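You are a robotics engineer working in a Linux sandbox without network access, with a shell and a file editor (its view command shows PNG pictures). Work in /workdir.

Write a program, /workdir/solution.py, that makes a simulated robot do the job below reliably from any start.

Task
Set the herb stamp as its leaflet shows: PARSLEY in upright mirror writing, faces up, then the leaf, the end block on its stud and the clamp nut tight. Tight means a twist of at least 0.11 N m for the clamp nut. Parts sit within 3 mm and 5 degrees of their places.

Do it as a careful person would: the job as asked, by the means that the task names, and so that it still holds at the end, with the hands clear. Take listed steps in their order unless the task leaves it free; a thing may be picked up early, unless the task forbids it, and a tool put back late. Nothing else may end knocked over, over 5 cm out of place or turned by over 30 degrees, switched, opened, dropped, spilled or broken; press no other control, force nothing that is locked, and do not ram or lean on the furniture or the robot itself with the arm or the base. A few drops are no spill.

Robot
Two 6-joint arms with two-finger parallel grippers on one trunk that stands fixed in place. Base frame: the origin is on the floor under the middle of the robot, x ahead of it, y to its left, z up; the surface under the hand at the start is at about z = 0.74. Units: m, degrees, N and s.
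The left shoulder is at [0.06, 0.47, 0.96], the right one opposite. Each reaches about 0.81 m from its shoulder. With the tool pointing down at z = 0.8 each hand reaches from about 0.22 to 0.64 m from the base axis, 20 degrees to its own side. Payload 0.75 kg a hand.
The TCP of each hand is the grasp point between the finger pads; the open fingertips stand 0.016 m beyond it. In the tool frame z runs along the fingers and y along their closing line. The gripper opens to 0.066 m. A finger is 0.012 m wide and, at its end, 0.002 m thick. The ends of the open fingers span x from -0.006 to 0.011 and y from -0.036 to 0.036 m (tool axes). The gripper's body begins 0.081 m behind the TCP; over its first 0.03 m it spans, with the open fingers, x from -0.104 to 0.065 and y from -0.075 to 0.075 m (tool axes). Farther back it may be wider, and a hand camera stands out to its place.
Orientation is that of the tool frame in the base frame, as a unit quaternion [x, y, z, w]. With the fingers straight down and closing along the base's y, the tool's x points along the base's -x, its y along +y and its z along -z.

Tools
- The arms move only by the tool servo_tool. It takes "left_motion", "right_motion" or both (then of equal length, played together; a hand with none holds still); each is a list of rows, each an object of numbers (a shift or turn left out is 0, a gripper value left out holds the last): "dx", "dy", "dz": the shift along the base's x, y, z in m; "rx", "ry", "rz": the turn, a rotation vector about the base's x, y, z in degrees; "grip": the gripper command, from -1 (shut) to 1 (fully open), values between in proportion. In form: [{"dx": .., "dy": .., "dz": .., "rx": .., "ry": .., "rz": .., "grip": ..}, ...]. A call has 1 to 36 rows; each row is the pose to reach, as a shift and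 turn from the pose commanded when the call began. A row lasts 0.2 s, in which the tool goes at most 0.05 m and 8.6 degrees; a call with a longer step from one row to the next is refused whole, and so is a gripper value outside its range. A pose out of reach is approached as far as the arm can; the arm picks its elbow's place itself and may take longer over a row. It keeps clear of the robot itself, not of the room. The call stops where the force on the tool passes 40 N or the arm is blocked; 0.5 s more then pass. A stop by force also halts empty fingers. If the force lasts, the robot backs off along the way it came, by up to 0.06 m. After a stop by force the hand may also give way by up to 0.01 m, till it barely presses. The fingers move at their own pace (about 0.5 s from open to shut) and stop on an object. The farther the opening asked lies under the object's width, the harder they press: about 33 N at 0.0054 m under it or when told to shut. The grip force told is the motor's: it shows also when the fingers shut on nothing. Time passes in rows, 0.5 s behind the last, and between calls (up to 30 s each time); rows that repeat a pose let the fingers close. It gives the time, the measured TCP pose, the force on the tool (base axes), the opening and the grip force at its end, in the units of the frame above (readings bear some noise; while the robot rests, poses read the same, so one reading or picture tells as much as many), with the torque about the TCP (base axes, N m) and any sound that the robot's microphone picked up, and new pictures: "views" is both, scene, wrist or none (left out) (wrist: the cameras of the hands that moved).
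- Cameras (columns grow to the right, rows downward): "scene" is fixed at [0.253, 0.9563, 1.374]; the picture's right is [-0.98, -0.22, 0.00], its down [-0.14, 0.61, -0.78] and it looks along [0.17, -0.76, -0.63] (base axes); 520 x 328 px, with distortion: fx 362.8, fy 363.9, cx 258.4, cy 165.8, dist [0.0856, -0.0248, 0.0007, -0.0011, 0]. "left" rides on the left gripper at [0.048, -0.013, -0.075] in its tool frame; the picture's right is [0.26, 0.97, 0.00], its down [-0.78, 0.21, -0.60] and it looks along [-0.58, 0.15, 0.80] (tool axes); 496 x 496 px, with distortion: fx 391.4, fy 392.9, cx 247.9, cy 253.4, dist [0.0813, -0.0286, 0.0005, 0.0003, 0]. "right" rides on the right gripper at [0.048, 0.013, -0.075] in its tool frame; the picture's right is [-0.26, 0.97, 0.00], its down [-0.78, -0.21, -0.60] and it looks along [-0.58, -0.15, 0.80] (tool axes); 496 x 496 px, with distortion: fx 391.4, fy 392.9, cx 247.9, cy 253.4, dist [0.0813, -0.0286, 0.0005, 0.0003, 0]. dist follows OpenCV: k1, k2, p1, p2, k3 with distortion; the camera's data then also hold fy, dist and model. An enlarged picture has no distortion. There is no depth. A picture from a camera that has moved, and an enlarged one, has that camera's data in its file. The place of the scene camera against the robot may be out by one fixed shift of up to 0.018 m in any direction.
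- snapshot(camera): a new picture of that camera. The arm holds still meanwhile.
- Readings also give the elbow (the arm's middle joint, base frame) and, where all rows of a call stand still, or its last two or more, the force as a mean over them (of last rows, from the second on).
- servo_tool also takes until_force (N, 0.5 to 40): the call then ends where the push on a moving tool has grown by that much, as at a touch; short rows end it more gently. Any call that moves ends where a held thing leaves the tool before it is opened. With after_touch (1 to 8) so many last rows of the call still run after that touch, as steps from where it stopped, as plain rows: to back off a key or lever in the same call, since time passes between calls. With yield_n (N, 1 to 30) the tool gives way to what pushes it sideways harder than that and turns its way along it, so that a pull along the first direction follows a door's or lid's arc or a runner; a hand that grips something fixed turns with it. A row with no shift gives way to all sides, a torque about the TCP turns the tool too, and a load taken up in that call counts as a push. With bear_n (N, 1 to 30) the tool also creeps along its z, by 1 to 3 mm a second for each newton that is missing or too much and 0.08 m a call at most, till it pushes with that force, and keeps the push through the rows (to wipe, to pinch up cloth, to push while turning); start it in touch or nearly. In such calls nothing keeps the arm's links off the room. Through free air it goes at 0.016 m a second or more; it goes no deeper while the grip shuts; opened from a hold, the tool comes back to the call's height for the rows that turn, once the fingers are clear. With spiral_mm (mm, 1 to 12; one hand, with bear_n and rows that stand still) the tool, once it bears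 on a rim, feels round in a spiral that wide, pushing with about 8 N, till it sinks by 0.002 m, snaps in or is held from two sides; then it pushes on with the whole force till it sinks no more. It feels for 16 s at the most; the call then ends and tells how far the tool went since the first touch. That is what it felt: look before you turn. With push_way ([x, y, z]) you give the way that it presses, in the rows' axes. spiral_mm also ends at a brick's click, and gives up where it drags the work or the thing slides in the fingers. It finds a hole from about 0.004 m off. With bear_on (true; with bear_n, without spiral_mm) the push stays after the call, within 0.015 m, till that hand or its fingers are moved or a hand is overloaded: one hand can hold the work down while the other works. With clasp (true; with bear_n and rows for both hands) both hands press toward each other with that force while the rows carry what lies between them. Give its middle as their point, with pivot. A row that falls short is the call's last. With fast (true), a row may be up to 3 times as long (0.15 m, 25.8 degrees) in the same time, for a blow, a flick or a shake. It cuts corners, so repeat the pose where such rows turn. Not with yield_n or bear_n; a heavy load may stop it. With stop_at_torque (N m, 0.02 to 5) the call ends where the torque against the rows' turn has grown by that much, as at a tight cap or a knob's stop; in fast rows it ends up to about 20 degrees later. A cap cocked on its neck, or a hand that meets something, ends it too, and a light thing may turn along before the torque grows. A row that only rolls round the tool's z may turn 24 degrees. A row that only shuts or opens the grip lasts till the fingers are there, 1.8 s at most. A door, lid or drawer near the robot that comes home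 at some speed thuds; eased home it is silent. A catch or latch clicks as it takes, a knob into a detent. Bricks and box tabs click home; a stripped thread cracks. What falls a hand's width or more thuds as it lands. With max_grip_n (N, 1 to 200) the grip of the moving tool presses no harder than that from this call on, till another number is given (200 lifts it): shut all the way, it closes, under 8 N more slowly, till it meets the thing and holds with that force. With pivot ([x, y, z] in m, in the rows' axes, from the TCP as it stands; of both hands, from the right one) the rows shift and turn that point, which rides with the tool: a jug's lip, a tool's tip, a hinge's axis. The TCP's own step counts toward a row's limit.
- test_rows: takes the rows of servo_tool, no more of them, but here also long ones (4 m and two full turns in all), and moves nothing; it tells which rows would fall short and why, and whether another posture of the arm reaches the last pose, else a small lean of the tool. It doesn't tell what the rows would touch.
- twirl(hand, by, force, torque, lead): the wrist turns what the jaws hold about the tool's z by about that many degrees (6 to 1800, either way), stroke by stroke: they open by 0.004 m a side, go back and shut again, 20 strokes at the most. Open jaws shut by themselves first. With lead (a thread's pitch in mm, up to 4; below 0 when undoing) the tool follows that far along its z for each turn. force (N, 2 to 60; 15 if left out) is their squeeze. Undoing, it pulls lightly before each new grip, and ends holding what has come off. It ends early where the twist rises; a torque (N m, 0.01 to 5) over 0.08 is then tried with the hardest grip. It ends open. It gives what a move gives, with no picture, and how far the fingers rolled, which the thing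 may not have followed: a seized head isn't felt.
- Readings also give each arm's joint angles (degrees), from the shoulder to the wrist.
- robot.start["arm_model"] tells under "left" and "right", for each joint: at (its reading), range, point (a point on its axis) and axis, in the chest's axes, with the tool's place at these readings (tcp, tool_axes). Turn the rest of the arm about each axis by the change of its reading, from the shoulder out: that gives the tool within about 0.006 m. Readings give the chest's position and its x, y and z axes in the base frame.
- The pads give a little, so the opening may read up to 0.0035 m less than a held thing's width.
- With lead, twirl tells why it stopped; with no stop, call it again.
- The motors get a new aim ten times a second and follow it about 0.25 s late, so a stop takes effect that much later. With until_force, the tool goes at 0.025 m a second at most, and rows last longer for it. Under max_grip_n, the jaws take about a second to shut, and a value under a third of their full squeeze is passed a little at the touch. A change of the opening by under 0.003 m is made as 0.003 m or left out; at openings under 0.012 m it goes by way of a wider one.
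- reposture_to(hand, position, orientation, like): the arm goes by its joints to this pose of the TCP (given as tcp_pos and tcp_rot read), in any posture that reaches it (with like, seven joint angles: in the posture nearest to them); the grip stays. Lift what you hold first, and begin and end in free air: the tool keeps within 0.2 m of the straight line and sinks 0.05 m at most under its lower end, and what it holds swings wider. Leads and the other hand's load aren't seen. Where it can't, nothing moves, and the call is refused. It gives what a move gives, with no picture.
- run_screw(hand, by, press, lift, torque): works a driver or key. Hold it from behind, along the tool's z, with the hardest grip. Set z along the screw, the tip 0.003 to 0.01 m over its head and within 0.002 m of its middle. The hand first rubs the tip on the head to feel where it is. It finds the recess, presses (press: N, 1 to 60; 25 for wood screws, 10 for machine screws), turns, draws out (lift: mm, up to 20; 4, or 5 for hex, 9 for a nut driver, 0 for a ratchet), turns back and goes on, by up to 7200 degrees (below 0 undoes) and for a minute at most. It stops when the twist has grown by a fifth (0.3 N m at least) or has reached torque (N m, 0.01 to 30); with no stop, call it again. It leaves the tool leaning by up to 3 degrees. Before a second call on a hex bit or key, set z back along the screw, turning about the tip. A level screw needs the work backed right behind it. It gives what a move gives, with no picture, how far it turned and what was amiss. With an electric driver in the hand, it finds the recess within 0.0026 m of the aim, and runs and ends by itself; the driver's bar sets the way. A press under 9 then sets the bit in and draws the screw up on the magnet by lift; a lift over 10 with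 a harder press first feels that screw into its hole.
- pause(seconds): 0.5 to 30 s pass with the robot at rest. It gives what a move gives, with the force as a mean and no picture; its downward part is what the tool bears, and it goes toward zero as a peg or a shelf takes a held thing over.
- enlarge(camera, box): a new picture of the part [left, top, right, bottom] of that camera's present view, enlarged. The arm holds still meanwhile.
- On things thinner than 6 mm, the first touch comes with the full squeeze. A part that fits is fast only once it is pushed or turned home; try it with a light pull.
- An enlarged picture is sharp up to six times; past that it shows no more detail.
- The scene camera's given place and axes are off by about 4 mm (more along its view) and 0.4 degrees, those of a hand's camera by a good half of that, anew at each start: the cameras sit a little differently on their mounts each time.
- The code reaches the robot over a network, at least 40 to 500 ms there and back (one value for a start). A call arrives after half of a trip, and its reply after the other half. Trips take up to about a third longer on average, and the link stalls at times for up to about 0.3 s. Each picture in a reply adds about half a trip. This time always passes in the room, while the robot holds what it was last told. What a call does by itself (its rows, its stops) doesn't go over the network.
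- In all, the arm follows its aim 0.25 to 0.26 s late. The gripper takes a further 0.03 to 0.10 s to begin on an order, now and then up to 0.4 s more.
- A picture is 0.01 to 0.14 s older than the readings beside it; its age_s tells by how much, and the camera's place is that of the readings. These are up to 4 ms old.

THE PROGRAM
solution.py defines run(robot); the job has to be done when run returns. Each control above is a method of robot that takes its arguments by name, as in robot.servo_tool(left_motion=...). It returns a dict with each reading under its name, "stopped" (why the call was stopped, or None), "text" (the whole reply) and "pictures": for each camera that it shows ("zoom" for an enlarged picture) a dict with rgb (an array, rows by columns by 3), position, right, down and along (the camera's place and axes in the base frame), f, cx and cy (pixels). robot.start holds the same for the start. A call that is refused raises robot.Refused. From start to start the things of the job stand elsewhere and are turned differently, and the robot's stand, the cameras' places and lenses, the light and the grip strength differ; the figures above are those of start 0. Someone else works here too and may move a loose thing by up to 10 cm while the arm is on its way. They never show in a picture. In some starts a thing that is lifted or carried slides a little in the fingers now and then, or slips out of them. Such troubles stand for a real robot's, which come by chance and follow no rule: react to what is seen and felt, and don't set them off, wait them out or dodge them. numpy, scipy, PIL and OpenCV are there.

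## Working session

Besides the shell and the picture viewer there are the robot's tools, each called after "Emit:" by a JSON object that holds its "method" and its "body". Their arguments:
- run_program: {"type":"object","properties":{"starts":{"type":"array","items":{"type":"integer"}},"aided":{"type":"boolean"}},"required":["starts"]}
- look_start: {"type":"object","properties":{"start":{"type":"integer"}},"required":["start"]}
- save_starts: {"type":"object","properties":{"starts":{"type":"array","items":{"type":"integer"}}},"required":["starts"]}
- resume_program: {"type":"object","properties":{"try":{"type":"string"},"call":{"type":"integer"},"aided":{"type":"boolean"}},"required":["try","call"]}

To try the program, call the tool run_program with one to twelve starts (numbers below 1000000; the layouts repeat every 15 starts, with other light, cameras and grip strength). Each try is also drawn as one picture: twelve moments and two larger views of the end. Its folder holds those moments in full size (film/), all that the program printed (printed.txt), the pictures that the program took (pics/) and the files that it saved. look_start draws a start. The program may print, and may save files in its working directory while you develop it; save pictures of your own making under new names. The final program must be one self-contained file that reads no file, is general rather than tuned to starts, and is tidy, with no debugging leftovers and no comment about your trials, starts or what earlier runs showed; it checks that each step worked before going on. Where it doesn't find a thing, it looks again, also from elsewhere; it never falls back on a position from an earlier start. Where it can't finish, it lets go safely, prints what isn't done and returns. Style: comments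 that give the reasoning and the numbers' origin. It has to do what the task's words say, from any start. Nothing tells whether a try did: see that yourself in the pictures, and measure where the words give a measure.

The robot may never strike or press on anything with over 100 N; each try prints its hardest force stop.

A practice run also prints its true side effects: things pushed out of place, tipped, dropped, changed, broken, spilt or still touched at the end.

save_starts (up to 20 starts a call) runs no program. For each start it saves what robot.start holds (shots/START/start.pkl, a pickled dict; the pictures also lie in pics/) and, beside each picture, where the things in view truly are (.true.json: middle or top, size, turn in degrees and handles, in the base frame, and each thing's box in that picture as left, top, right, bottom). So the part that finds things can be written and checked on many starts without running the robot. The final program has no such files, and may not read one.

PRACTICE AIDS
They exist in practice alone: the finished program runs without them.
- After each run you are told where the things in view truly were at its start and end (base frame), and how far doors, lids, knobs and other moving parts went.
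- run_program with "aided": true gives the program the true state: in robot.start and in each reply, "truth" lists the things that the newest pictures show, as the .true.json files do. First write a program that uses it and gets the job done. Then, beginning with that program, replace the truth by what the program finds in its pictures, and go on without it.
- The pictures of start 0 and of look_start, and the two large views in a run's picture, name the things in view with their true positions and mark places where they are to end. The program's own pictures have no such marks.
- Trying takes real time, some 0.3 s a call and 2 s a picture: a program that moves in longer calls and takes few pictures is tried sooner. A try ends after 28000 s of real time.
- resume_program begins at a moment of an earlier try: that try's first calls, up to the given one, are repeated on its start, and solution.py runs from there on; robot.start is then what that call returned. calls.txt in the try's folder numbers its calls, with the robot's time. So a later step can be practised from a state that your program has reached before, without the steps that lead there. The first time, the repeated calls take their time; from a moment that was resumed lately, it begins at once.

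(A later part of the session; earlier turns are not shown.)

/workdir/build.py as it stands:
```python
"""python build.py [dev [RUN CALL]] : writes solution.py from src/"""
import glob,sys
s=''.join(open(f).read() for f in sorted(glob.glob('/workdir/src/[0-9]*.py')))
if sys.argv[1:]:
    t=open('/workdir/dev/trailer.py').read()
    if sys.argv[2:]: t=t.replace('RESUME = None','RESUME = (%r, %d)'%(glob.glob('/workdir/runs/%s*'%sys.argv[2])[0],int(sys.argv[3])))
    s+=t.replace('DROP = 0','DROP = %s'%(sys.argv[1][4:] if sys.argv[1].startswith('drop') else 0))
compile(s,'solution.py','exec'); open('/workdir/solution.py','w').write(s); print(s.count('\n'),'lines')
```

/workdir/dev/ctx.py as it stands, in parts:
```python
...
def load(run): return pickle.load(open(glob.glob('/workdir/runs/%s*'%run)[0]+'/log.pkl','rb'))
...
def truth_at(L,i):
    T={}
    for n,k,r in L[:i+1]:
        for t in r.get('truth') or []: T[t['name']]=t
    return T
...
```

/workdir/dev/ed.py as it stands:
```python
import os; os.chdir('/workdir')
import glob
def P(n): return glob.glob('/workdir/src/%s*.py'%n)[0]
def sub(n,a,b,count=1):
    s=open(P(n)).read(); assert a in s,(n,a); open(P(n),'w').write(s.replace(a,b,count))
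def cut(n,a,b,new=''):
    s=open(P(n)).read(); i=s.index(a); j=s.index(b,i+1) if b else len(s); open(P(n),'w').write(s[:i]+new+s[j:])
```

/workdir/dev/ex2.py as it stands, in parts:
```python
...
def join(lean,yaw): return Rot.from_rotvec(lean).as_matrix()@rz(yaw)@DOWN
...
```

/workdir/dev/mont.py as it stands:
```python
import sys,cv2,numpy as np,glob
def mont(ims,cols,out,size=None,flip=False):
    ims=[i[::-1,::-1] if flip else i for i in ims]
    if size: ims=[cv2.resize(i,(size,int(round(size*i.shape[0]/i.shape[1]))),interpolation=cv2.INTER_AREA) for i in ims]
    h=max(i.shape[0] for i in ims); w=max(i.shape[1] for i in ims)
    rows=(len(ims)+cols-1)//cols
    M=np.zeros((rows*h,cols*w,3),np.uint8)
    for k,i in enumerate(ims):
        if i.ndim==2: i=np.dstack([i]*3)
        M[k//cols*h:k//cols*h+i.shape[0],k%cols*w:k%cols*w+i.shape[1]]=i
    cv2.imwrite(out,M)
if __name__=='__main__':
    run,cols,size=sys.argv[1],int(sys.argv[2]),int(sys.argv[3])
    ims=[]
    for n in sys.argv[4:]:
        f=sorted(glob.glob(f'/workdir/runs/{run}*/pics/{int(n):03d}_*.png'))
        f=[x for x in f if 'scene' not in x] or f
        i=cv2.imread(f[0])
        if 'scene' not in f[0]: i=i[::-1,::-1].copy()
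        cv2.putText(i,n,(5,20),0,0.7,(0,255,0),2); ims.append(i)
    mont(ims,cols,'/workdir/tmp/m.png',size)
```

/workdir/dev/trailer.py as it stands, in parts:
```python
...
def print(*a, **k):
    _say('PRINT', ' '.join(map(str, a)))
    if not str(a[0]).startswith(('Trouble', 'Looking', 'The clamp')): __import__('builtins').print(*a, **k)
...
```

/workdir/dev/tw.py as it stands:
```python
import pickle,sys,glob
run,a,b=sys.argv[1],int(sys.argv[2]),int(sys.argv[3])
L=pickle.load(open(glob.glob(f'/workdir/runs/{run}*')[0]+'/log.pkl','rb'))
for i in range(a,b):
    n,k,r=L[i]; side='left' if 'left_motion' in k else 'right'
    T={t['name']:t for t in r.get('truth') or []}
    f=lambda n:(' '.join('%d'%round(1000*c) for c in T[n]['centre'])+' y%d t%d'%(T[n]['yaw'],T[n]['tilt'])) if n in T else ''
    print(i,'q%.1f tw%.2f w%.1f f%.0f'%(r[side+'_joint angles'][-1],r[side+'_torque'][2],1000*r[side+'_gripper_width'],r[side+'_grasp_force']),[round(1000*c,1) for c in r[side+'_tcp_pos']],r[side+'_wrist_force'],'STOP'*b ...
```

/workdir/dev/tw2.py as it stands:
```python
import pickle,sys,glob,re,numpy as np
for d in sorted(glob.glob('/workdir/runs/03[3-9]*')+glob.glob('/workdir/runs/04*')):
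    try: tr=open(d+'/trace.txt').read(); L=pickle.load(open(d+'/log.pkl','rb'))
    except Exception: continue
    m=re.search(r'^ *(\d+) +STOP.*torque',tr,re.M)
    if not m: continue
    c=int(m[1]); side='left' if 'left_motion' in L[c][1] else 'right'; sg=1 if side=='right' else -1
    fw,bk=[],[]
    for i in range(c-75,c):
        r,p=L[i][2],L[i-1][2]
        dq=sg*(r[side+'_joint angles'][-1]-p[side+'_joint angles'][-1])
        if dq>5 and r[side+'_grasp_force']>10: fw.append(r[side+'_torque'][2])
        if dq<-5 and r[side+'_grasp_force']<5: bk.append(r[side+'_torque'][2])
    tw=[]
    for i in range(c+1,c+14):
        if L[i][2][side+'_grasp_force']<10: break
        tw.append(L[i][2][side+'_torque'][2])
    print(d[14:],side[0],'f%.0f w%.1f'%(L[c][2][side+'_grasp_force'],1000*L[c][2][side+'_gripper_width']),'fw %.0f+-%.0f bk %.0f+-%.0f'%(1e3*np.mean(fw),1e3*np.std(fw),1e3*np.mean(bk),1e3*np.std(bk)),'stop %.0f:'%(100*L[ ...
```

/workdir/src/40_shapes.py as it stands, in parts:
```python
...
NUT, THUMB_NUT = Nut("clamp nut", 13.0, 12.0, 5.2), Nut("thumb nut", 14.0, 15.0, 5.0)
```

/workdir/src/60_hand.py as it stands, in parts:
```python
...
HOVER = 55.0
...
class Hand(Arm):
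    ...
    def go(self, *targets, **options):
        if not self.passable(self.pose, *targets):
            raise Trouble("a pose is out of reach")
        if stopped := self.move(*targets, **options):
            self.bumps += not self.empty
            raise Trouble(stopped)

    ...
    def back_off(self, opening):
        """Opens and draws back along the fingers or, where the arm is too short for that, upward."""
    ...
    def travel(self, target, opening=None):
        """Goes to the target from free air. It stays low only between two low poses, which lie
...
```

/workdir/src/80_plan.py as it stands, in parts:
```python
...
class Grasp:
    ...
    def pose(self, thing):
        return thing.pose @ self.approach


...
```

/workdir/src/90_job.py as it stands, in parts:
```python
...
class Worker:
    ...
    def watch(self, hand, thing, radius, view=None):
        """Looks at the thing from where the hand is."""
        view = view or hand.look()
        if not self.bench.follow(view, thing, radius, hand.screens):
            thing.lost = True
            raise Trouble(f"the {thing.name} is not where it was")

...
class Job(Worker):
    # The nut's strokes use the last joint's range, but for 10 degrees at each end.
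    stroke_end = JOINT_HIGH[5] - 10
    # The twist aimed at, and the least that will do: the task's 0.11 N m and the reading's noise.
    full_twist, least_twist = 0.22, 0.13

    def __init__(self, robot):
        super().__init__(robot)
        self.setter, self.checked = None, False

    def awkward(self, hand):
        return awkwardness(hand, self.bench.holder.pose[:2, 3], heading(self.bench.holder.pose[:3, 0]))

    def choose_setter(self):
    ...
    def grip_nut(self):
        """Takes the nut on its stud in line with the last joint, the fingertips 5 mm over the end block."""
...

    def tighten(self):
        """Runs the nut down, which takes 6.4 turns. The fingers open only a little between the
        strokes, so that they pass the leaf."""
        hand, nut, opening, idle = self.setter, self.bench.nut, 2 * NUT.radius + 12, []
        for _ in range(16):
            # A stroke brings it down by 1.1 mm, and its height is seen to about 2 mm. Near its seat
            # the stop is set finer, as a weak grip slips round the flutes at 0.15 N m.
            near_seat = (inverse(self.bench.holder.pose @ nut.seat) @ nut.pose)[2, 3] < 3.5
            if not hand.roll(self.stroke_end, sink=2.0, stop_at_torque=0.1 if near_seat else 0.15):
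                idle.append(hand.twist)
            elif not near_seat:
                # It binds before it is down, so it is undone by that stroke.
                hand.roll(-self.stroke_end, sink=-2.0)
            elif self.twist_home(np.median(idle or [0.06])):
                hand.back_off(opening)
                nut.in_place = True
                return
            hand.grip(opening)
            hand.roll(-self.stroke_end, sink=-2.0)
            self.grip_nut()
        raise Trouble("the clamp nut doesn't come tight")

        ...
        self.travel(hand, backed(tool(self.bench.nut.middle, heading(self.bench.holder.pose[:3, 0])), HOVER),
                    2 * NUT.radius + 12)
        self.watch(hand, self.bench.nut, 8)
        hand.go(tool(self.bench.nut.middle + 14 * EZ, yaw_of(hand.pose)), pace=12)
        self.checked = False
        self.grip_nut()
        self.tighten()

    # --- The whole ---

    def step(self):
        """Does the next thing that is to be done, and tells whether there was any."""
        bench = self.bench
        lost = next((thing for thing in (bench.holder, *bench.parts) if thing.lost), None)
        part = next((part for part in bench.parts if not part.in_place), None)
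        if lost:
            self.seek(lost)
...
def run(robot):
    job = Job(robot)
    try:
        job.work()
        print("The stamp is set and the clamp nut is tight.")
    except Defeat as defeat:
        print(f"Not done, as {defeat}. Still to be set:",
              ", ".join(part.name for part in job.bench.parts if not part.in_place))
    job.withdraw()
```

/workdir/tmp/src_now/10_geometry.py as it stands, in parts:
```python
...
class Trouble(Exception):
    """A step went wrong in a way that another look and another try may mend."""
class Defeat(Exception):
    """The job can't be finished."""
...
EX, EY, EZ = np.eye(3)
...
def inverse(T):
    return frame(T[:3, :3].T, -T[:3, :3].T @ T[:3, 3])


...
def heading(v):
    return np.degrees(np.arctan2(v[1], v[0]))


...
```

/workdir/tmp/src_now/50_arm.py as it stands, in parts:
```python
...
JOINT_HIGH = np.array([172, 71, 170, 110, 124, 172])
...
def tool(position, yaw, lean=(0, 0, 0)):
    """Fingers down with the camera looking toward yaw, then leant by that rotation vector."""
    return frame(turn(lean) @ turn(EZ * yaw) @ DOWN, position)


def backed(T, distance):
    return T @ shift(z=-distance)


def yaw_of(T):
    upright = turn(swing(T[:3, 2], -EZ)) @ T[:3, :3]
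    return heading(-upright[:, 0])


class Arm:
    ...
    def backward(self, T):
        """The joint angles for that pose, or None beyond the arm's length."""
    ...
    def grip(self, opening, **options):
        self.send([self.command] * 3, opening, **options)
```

```bash
cd /workdir/dev && cat > _e.py <<'E'
from ed import *
sub('90','''    # The twist aimed at, and the least that will do: the task's 0.11 N m and the reading's noise.
    full_twist, least_twist = 0.22, 0.13
''','''    # What the last joint's own friction adds to a twist's reading, as read with open fingers.
    joint_twist = 0.035
''')
sub('90','''        self.setter, self.checked = None, False
''','''        # The hand that sets, and whether the stamp has been looked over since it was last touched.
        self.setter, self.checked = None, False
        # The twist that the nut took in each grip since it met its seat.
        self.twists = []
''')
cut('90','    def tighten(self):','    # --- The whole ---','''    def run_down(self):
        """Turns the nut to its seat, which takes 6.4 turns. The fingers open only a little between
        the strokes, so that they pass the leaf."""
        hand, nut = self.setter, self.bench.nut
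        for _ in range(12):
            # A stroke brings it down by 1.1 mm, and its height is seen to about 2 mm. Near its seat
            # the stop is set finer, as a weak grip slips round the flutes at 0.15 N m.
            near_seat = (inverse(self.bench.holder.pose @ nut.seat) @ nut.pose)[2, 3] < 3.5
            if hand.roll(self.stroke_end, sink=2.0, stop_at_torque=0.1 if near_seat else 0.15):
                if hand.empty:
                    raise Trouble("the fingers have lost the clamp nut")
                if near_seat:
                    return
                hand.roll(-self.stroke_end, sink=-2.0)
                raise Trouble("the clamp nut bound before it was down, and has been turned back")
            hand.grip(self.nut_opening)
            hand.roll(-self.stroke_end, sink=-2.0)
            self.grip_nut()
        raise Trouble("the clamp nut doesn't meet its seat")

    def twist_home(self):
        """After a stop the wrist turns back a little, so the last twist is made in small steps and
        measured. It is given up at the first slip, which would work the nut out of the fingers."""
        hand, readings, width = self.setter, [], self.setter.opening
        self.twists.append(0.0)
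        for _ in range(8):
            roll = hand.backward(hand.command)[5] + 1.5
            if roll > JOINT_HIGH[5] or hand.roll(roll) or hand.opening < width - 0.6:
                return
            # One reading may be off by 0.04 N m, so three are averaged.
            readings.append(hand.twist - self.joint_twist)
            twist = sum(readings[-3:]) / 3
            gain = twist - self.twists[-1]
            self.twists[-1] += max(gain, 0)
            if twist > 0.22 or gain < (0.005 if self.tight else -0.025):
                return

    @property
    def tight(self):
        """The task's 0.11 N m is passed by a good margin at first. How much a weak grip can give
        depends on how it meets the flutes, so after a few grips the reading's noise will do as one."""
        return max(self.twists, default=0) > max(0.165 - 0.01 * len(self.twists), 0.13)

    def tighten(self):
        """Begins with the nut in the fingers, on its stud."""
        self.checked = False
        if len(self.twists) > 10:
            raise Defeat(f"the clamp nut takes only {max(self.twists):.2f} N m in this grip")
        if self.twists:
            self.twist_home()
        # A nut that turns freely takes 0.025 N m.
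        if not self.twists or self.twists[-1] < 0.06 and not self.tight:
            self.run_down()
            self.twist_home()
        self.setter.back_off(self.nut_opening)
        self.bench.nut.in_place = self.tight

    def tighten_again(self):
        hand, nut = self.setter, self.bench.nut
        self.travel(hand, backed(tool(nut.middle, heading(self.bench.holder.pose[:3, 0])), HOVER), self.nut_opening)
        self.watch(hand, nut, 8)
        hand.go(tool(nut.middle + 14 * EZ, yaw_of(hand.pose)), pace=12)
        self.grip_nut()
        self.tighten()

''')
sub('90','''    stroke_end = JOINT_HIGH[5] - 10
''','''    stroke_end, nut_opening = JOINT_HIGH[5] - 10, 2 * NUT.radius + 12
''')
sub('90','''        print("The stamp is set and the clamp nut is tight.")''','''        print(f"The stamp is set, and the clamp nut took a twist of {max(job.twists):.2f} N m.")''')
E
python _e.py; cd ..; grep -n "tighten\|twist" dev/trailer.py dev/pl4.py | cut -c1-220; sed -n 1,200p dev/trailer.py | cut -c1-170 | head -90
```

```text
dev/trailer.py:89:_trace(Arm, 'roll', lambda s, r, to, **k: _say('roll', float(to), 'at %.1f' % s.joints[5], 'twist', float(s.twist), 'F', _F(s), 'w%.1f' % s.opening), False)


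# ===== development harness (not part of the final program) =====
import os, pickle, sys, time, traceback, functools
RESUME = None
DROP = 0
import warnings; warnings.filterwarnings("ignore", "Gimbal")
class _Rec:
    def __init__(s, robot, replay=()):
        s.r, s.replay, s.log, s.truth = robot, list(replay), [], {}
        s.Refused = getattr(robot, 'Refused', RuntimeError)
        s.start = s.take('start', {}, s.replay.pop(0)[2] if s.replay else robot.start)
    def take(s, name, kw, r):
        s.log.append((name, kw, r)); s.time = r.get('time_s') or getattr(s, 'time', 0)
        for t in r.get('truth') or []: s.truth[t['name']] = t
        if r.get('stopped'): _say('STOP', r['stopped'][:110])
        return {k: v for k, v in r.items() if k != 'truth'}
    def __getattr__(s, name):
        def f(**kw):
            if s.replay:
                n, k, r = s.replay.pop(0)
                assert n == name, (n, name)
            elif s.r is None: raise SystemExit('end of log')
            else: r = getattr(s.r, name)(**kw)
            return s.take(name, kw, r)
        return f
_D = dict(depth=0, rec=None, out=None, dir='.')
def _fmt(x):
    if isinstance(x, Thing): return x.name
    if isinstance(x, Hand): return x.side
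    if isinstance(x, Grasp): return 'grasp(%s w%.0f lean%d skew%d along%d cost%.0f)' % (x.hand.side, x.width, x.lean, x.skew, x.along, x.cost)
    if isinstance(x, np.ndarray) and x.shape == (4, 4):
        if x[2, 2] < -0.3: return '[%.1f %.1f %.1f|y%.1f l%.1f]' % (*x[:3, 3], yaw_of(x), angle_between(x[:3, 2], -EZ))
        return '[%.1f %.1f %.1f|%.1f %.1f %.1f]' % (*x[:3, 3], *Rotation.from_matrix(x[:3, :3]).as_euler('xyz', degrees=True))
    if isinstance(x, np.ndarray): return np.array2string(x, precision=1, suppress_small=True, threshold=12)
    if isinstance(x, float): return '%.2f' % x
    if isinstance(x, (list, tuple)): return '(' + ' '.join(map(_fmt, x)) + ')' if len(x) < 6 else '(%d)' % len(x)
    return type(x).__name__ if isinstance(x, View) else str(x)
def _say(*a):
    rec = _D['rec']
    _D['out'].write('%4d %s%s\n' % (len(rec.log) - 1 if rec else 0, ' ' * _D['depth'], ' '.join(map(_fmt, a)))); _D['out'].flush()
def _true(thing):
    for n, t in _D['rec'].truth.items():
        if n in (thing.name, 'stamp ' + thing.name, thing.name + ' block', 'letter %s block' % thing.name.lower()):
            return 'true %s y%.0f t%.0f' % (np.round(np.array(t['centre']) * 1000).astype(int), t['yaw'], t['tilt'])
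    return ''
def _trace(cls, name, after=None, before=True):
    f = getattr(cls, name)
    @functools.wraps(f)
    def g(self, *a, **k):
        if before: _say(name, *a, *k.values())
        _D['depth'] += 1
        try:
            r = f(self, *a, **k)
            try:
                if after: after(self, r, *a, **k)
            except Exception as e: _say('HOOK', name, repr(e))
            return r
        finally: _D['depth'] -= 1
    setattr(cls, name, g)
def _overlay(view, fit, screens, tag):
    p = close_up(view, fit.shape, fit.pose); z = 2
    im = cv2.resize(np.clip(p.rgb[..., ::-1], 0, 255).astype(np.uint8), None, fx=z, fy=z, interpolation=cv2.INTER_CUBIC)
    e, _ = seen_edges(p, fit.shape, fit.pose, max(fit.shape.step, 3 / p.scale_at(fit.pose[:3, 3])), screens)
    for uv, k in zip(p.project(apply(fit.pose, e[:, :3])), e[:, 9]):
        cv2.circle(im, tuple(np.round(((uv + 0.5) * z - 0.5) * 4).astype(int).tolist()), 4, [(0, 255, 0), (255, 0, 255), (255, 255, 0), (0, 255, 255), (255, 0, 0), (0, 12
    im = im[::-1, ::-1].copy(); cv2.putText(im, '%s %.2f' % (tag, fit.support), (4, 18), 0, 0.6, (0, 255, 0), 2)
    cv2.imwrite('%s/fits/%s.jpg' % (_D['dir'], tag), im)
_track, _run = track, run
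def track(view, shape, pose, slack, radius, screens=()):
    fit = _track(view, shape, pose, slack, radius, screens); d = inverse(pose) @ fit.pose
    _say('track', shape.name, 'sup %.2f seen %.2f' % (fit.support, fit.seen), 'd', d, '->', fit.pose)
    _overlay(view, fit, screens, '%04d_%s' % (len(_D['rec'].log) - 1, str(shape.name).replace(' ', '')))
    return fit
def print(*a, **k):
    _say('PRINT', ' '.join(map(str, a)))
    if not str(a[0]).startswith(('Trouble', 'Looking', 'The clamp')): __import__('builtins').print(*a, **k)
for _c in (Worker, Job):
    for _n in [n for n, f in vars(_c).items() if callable(f) and n[0] != '_' and n not in ('park', 'travel', 'hold_at', 'step', 'work', 'awkward', 'held_at', 'watch', 'wa
_trace(Worker, 'watch', lambda s, r, hand, thing, *a, **k: _say('seen', thing.name, thing.middle, 'y%.1f' % heading(thing.pose[:3, 0]), _true(thing)), False)
_trace(Worker, 'look_at_held', lambda s, r, hand, **k: _say('hold', inverse(frame(DOWN)) @ hand.hold, 'w%.1f' % hand.opening, 'at', hand.pose @ hand.hold, _true(hand.held
_trace(Job, 'held_at', lambda s, r: _say('rel', inverse(s.bench.holder.pose) @ s.setter.pose @ s.setter.hold), False)
_trace(Bench, 'sits', lambda s, r, view, part: _say('sits', part.name, bool(r)), False)
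_trace(Worker, 'calibrate', lambda s, r, *a: [_say('offsets', h.side, h.offsets, np.sqrt(np.diag(getattr(h, 'offset_doubt', np.eye(6))))) for h in s.hands], False)
_trace(Worker, 'survey', lambda s, r, *a: [_say(t.name, 'None' if t.lost else t.middle, '' if t.lost else 'y%.0f up%.1f' % (heading(t.pose[:3, 0]), t.pose[2, 2]), _true(t
_trace(Worker, 'seek', lambda s, r, t: _say('found', t.name, t.pose, _true(t)), False)
_F = lambda s: np.array(s.reply[s.side + '_wrist_force'])
_trace(Arm, 'move', lambda s, r, *T, **k: _say('move', s.side[0], T[-1], 'off', s.pose[:3, 3] - T[-1][:3, 3], 'F', _F(s), 'w%.1f' % s.opening), False)
_trace(Arm, 'roll', lambda s, r, to, **k: _say('roll', float(to), 'at %.1f' % s.joints[5], 'twist', float(s.twist), 'F', _F(s), 'w%.1f' % s.opening), False)
_trace(Arm, 'renew_command', lambda s, r: _say('renewed', s.side, s.pose, s.reply['time_s']), False)
```

```bash
cd /workdir && python build.py dev 042_start212 480
```

```text
2412 lines
```

Emit:
{"method": "resume_program", "body": {"try": "042_start212", "call": 480, "aided": true}}

```text
start 212: the program ran to its end; ended at 1414 s after 19 calls; force stops 0; side effects: none; picture: runs/043_start212/film.png
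truly, at the start (base frame, m): stamp holder middle [0.396, -0.064, 0.758], turned -164.0 degrees; letter e block middle [0.427, 0.174, 0.755], turned -78.0 degrees; letter s block middle [0.493, 0.341, 0.755], turned -112.0 degrees; letter a block middle [0.602, -0.142, 0.762], turned -51.0 degrees; letter p block middle [0.403, 0.253, 0.755], turned -110.0 degrees; leaf block middle [0.543, -0.06, 0.755], turned 155.0 degrees; letter y block middle [0.441, -0.168, 0.755], turned 87.0 degrees; letter r block middle [0.646, 0.08, 0.755], turned 172.0 degrees; letter l block middle [0.69, 0.17, 0.755], turned 34.0 degrees; end block middle [0.332, 0.039, 0.748], turned 90.0 degrees; clamp nut middle [0.49, -0.297, 0.746], turned -120.0 degrees; letter f block middle [0.487, 0.213, 0.763], turned -90.0 degrees; letter t block middle [0.539, 0.129, 0.763], turned -90.0 degrees; letter board middle [0.539, 0.15, 0.746], turned -90.0 degrees; thumb nut middle [0.444, -0.42, 0.747], turned -90.0 degrees; herb marker middle [0.632, -0.206, 0.743], turned -75.0 degrees
truly, at the end (base frame, m): stamp holder middle [0.38, -0.101, 0.758], turned 170.0 degrees; letter e block middle [0.381, -0.101, 0.763], turned 170.0 degrees; letter s block middle [0.347, -0.096, 0.763], turned 170.0 degrees; letter a block middle [0.314, -0.09, 0.763], turned 170.0 degrees; letter p block middle [0.297, -0.087, 0.763], turned 170.0 degrees; leaf block middle [0.416, -0.107, 0.763], turned 170.0 degrees; letter y block middle [0.397, -0.104, 0.763], turned 170.0 degrees; letter r block middle [0.33, -0.093, 0.763], turned 170.0 degrees; letter l block middle [0.364, -0.099, 0.763], turned 170.0 degrees; end block middle [0.45, -0.113, 0.756], turned 171.0 degrees; clamp nut middle [0.462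, -0.115, 0.77], turned 44.0 degrees; bridge bar middle [0.439, -0.555, 0.746], turned -87.0 degrees; ribbon die middle [0.449, -0.71, 0.747], turned -90.0 degrees; thumb nut middle [0.444, -0.42, 0.747], turned -90.0 degrees; clover die middle [0.459, -0.79, 0.747], turned -90.0 degrees; piston middle [0.541, -0.755, 0.753], turned -90.0 degrees
The stamp is set, and the clamp nut took a twist of 0.16 N m.
calls 500 sim 1413 real 111 cpu 78
```

```bash
cd /workdir/dev && cat > fin.py <<'E'
import pickle,glob,sys,numpy as np
from ctx import truth_at
N=['letter %s block'%c for c in 'parsley']+['leaf block','end block','clamp nut']
X=[84.5-17*k for k in range(8)]+[-71,-83]
for d in sorted(sum((glob.glob('/workdir/runs/%s*'%a) for a in sys.argv[1:]),[])):
    try: L=pickle.load(open(d+'/log.pkl','rb'))
    except Exception: continue
    T=truth_at(L,len(L))
    P=np.array([T[n]['centre'] for n in N])*1000; H=np.array(T['stamp holder']['centre'])*1000
    a=(P[0]-P[9])[:2]; a/=np.linalg.norm(a); b=np.array([-a[1],a[0]])
    print(d[14:],' '.join('%4.1f'%v for v in (P-H)[:,:2]@a-X),'| y %.1f z %.0f yaw %.0f'%(np.abs((P-H)[:,:2]@b).max(),np.abs(P[:,2]-([763]*8+[756,770])).max(),max(abs((T[n]['yaw']-T['stamp holder']['yaw']+180)%360-180) for n in N[:9])))
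E
python fin.py 033 036 041 042 043
```

```text
033_start148  0.4  0.2  0.3  0.6  0.1  0.5  0.0  0.4  0.5 -3.0 | y 1.7 z 10 yaw 1
033_start149 -1.0 -0.2 -0.7 -0.9 -1.2 -0.5 -0.7 -1.2 -0.2 -0.4 | y 0.5 z 0 yaw 1
033_start150 -106.7 -84.7 -63.5 -42.3 -20.3 -11.5 -117.0 49.1 -73.1 -155.9 | y 505.6 z 24 yaw 153
033_start151 -0.8 -0.8 -0.4 -0.4 -0.4 -0.9 -0.9 -1.3 -0.7 -0.7 | y 1.0 z 0 yaw 1
033_start152  0.7  0.7  0.7  0.6  0.6 -0.5 -0.5 -0.6  0.8  0.8 | y 0.8 z 0 yaw 0
033_start153  0.1  0.1 -0.7 -0.1 -0.1 -0.3 -0.3 -0.3  0.6  0.4 | y 0.6 z 0 yaw 0
033_start154  0.6  0.6  0.6  0.6  0.5  0.5  0.5 -0.5 -0.1  0.9 | y 0.7 z 0 yaw 0
033_start155 -0.3 -0.8  0.1  0.1 -0.4 -0.4 -0.4 -0.9  1.2  0.6 | y 0.9 z 0 yaw 1
036_start163 -0.3 -0.3 -0.3  0.1  0.1 -0.4 -0.9  0.0  0.7  0.1 | y 1.2 z 0 yaw 1
036_start165  0.4  0.3  0.2 -0.3  0.6  0.1  0.0 -0.0 -0.3 -0.0 | y 0.9 z 0 yaw 0
041_start201 -0.6 -0.3 -0.3 -0.7 -0.4 -0.4  0.0 -0.5  0.2 -0.4 | y 0.5 z 0 yaw 1
041_start202 -0.5 -0.5 -0.5 -0.5 -0.5 -0.5 -0.5 -2.5 -1.0 -0.0 | y 0.8 z 0 yaw 1
041_start203 -0.4 -0.5 -0.2 -0.9 -1.0 -0.5 -0.5 -0.3  0.5 -0.2 | y 0.9 z 0 yaw 1
041_start204 -1.0 -0.1 -0.6 -0.7 -0.4 -0.9 -1.4 -1.9 -0.3 -0.5 | y 0.8 z 0 yaw 0
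041_start205  0.0 -0.1 -0.2 -0.3 -0.3 -0.4 -0.5 -0.6 -0.2 -0.2 | y 1.1 z 0 yaw 1
041_start206 -0.3  0.1  0.1 -0.4 -0.4 -0.4  0.0  0.0 -0.2  0.1 | y 0.7 z 0 yaw 1
041_start207 -0.5 -0.5 -0.5 -0.5 -0.5 -0.5 -0.5 -0.5  0.0  0.0 | y 1.0 z 0 yaw 0
041_start208 -0.3  0.1  0.1 -0.4  0.5 -0.0  0.0 -0.5  1.0  0.5 | y 1.2 z 0 yaw 0
042_start209  0.0 -0.2  0.5  0.2 -0.2 -0.5  0.2 -0.0 -0.2  0.6 | y 0.7 z 0 yaw 0
042_start210 -0.6 -1.0 -0.2 -0.3 -0.7 -0.8 -0.9 -1.0 -1.2 -0.0 | y 0.9 z 0 yaw 1
042_start211 -0.4 -0.4 -0.9 -0.9 -0.8 -0.8 -0.8 -1.3 -0.1 -0.2 | y 0.8 z 0 yaw 0
042_start212 -0.6 -0.9 -0.0 -0.3 -0.4 -0.5 -0.7 -0.9 -0.7  0.1 | y 0.8 z 0 yaw 1
042_start213  0.1 -0.0 -0.1 -0.1 -0.1 -0.1  0.5  0.2 -0.1 -0.1 | y 5.6 z 2 yaw 1
042_start214 -0.6 -0.3  0.2 -0.5 -0.0 -0.5 -0.2 -0.7 -0.3  0.0 | y 0.8 z 0 yaw 0
042_start215  0.7 -0.1  0.5 -0.3 -0.0  0.2  0.7  0.0  0.1  0.7 | y 1.0 z 0 yaw 1
043_start212 -0.3 -0.6  0.1 -0.1 -0.4 -0.5  0.2 -2.0 -0.0 -0.2 | y 0.7 z 0 yaw 1
```

```bash
cd /workdir; ls; ls src snap; wc -l src/*
```

```text
build.py
dev
pics
runs
shots
snap
solution.py
src
start0
tmp
snap:
src_030
src_031
src_032
src_036
src_037
src_039
src_040
src_041
src_042

src:
10_geometry.py
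20_view.py
30_fit.py
40_shapes.py
45_find.py
50_arm.py
60_hand.py
65_calibrate.py
70_bench.py
80_plan.py
90_job.py
    87 src/10_geometry.py
   102 src/20_view.py
   170 src/30_fit.py
   152 src/40_shapes.py
   202 src/45_find.py
   213 src/50_arm.py
   179 src/60_hand.py
    56 src/65_calibrate.py
   342 src/70_bench.py
   276 src/80_plan.py
   512 src/90_job.py
  2291 total
```

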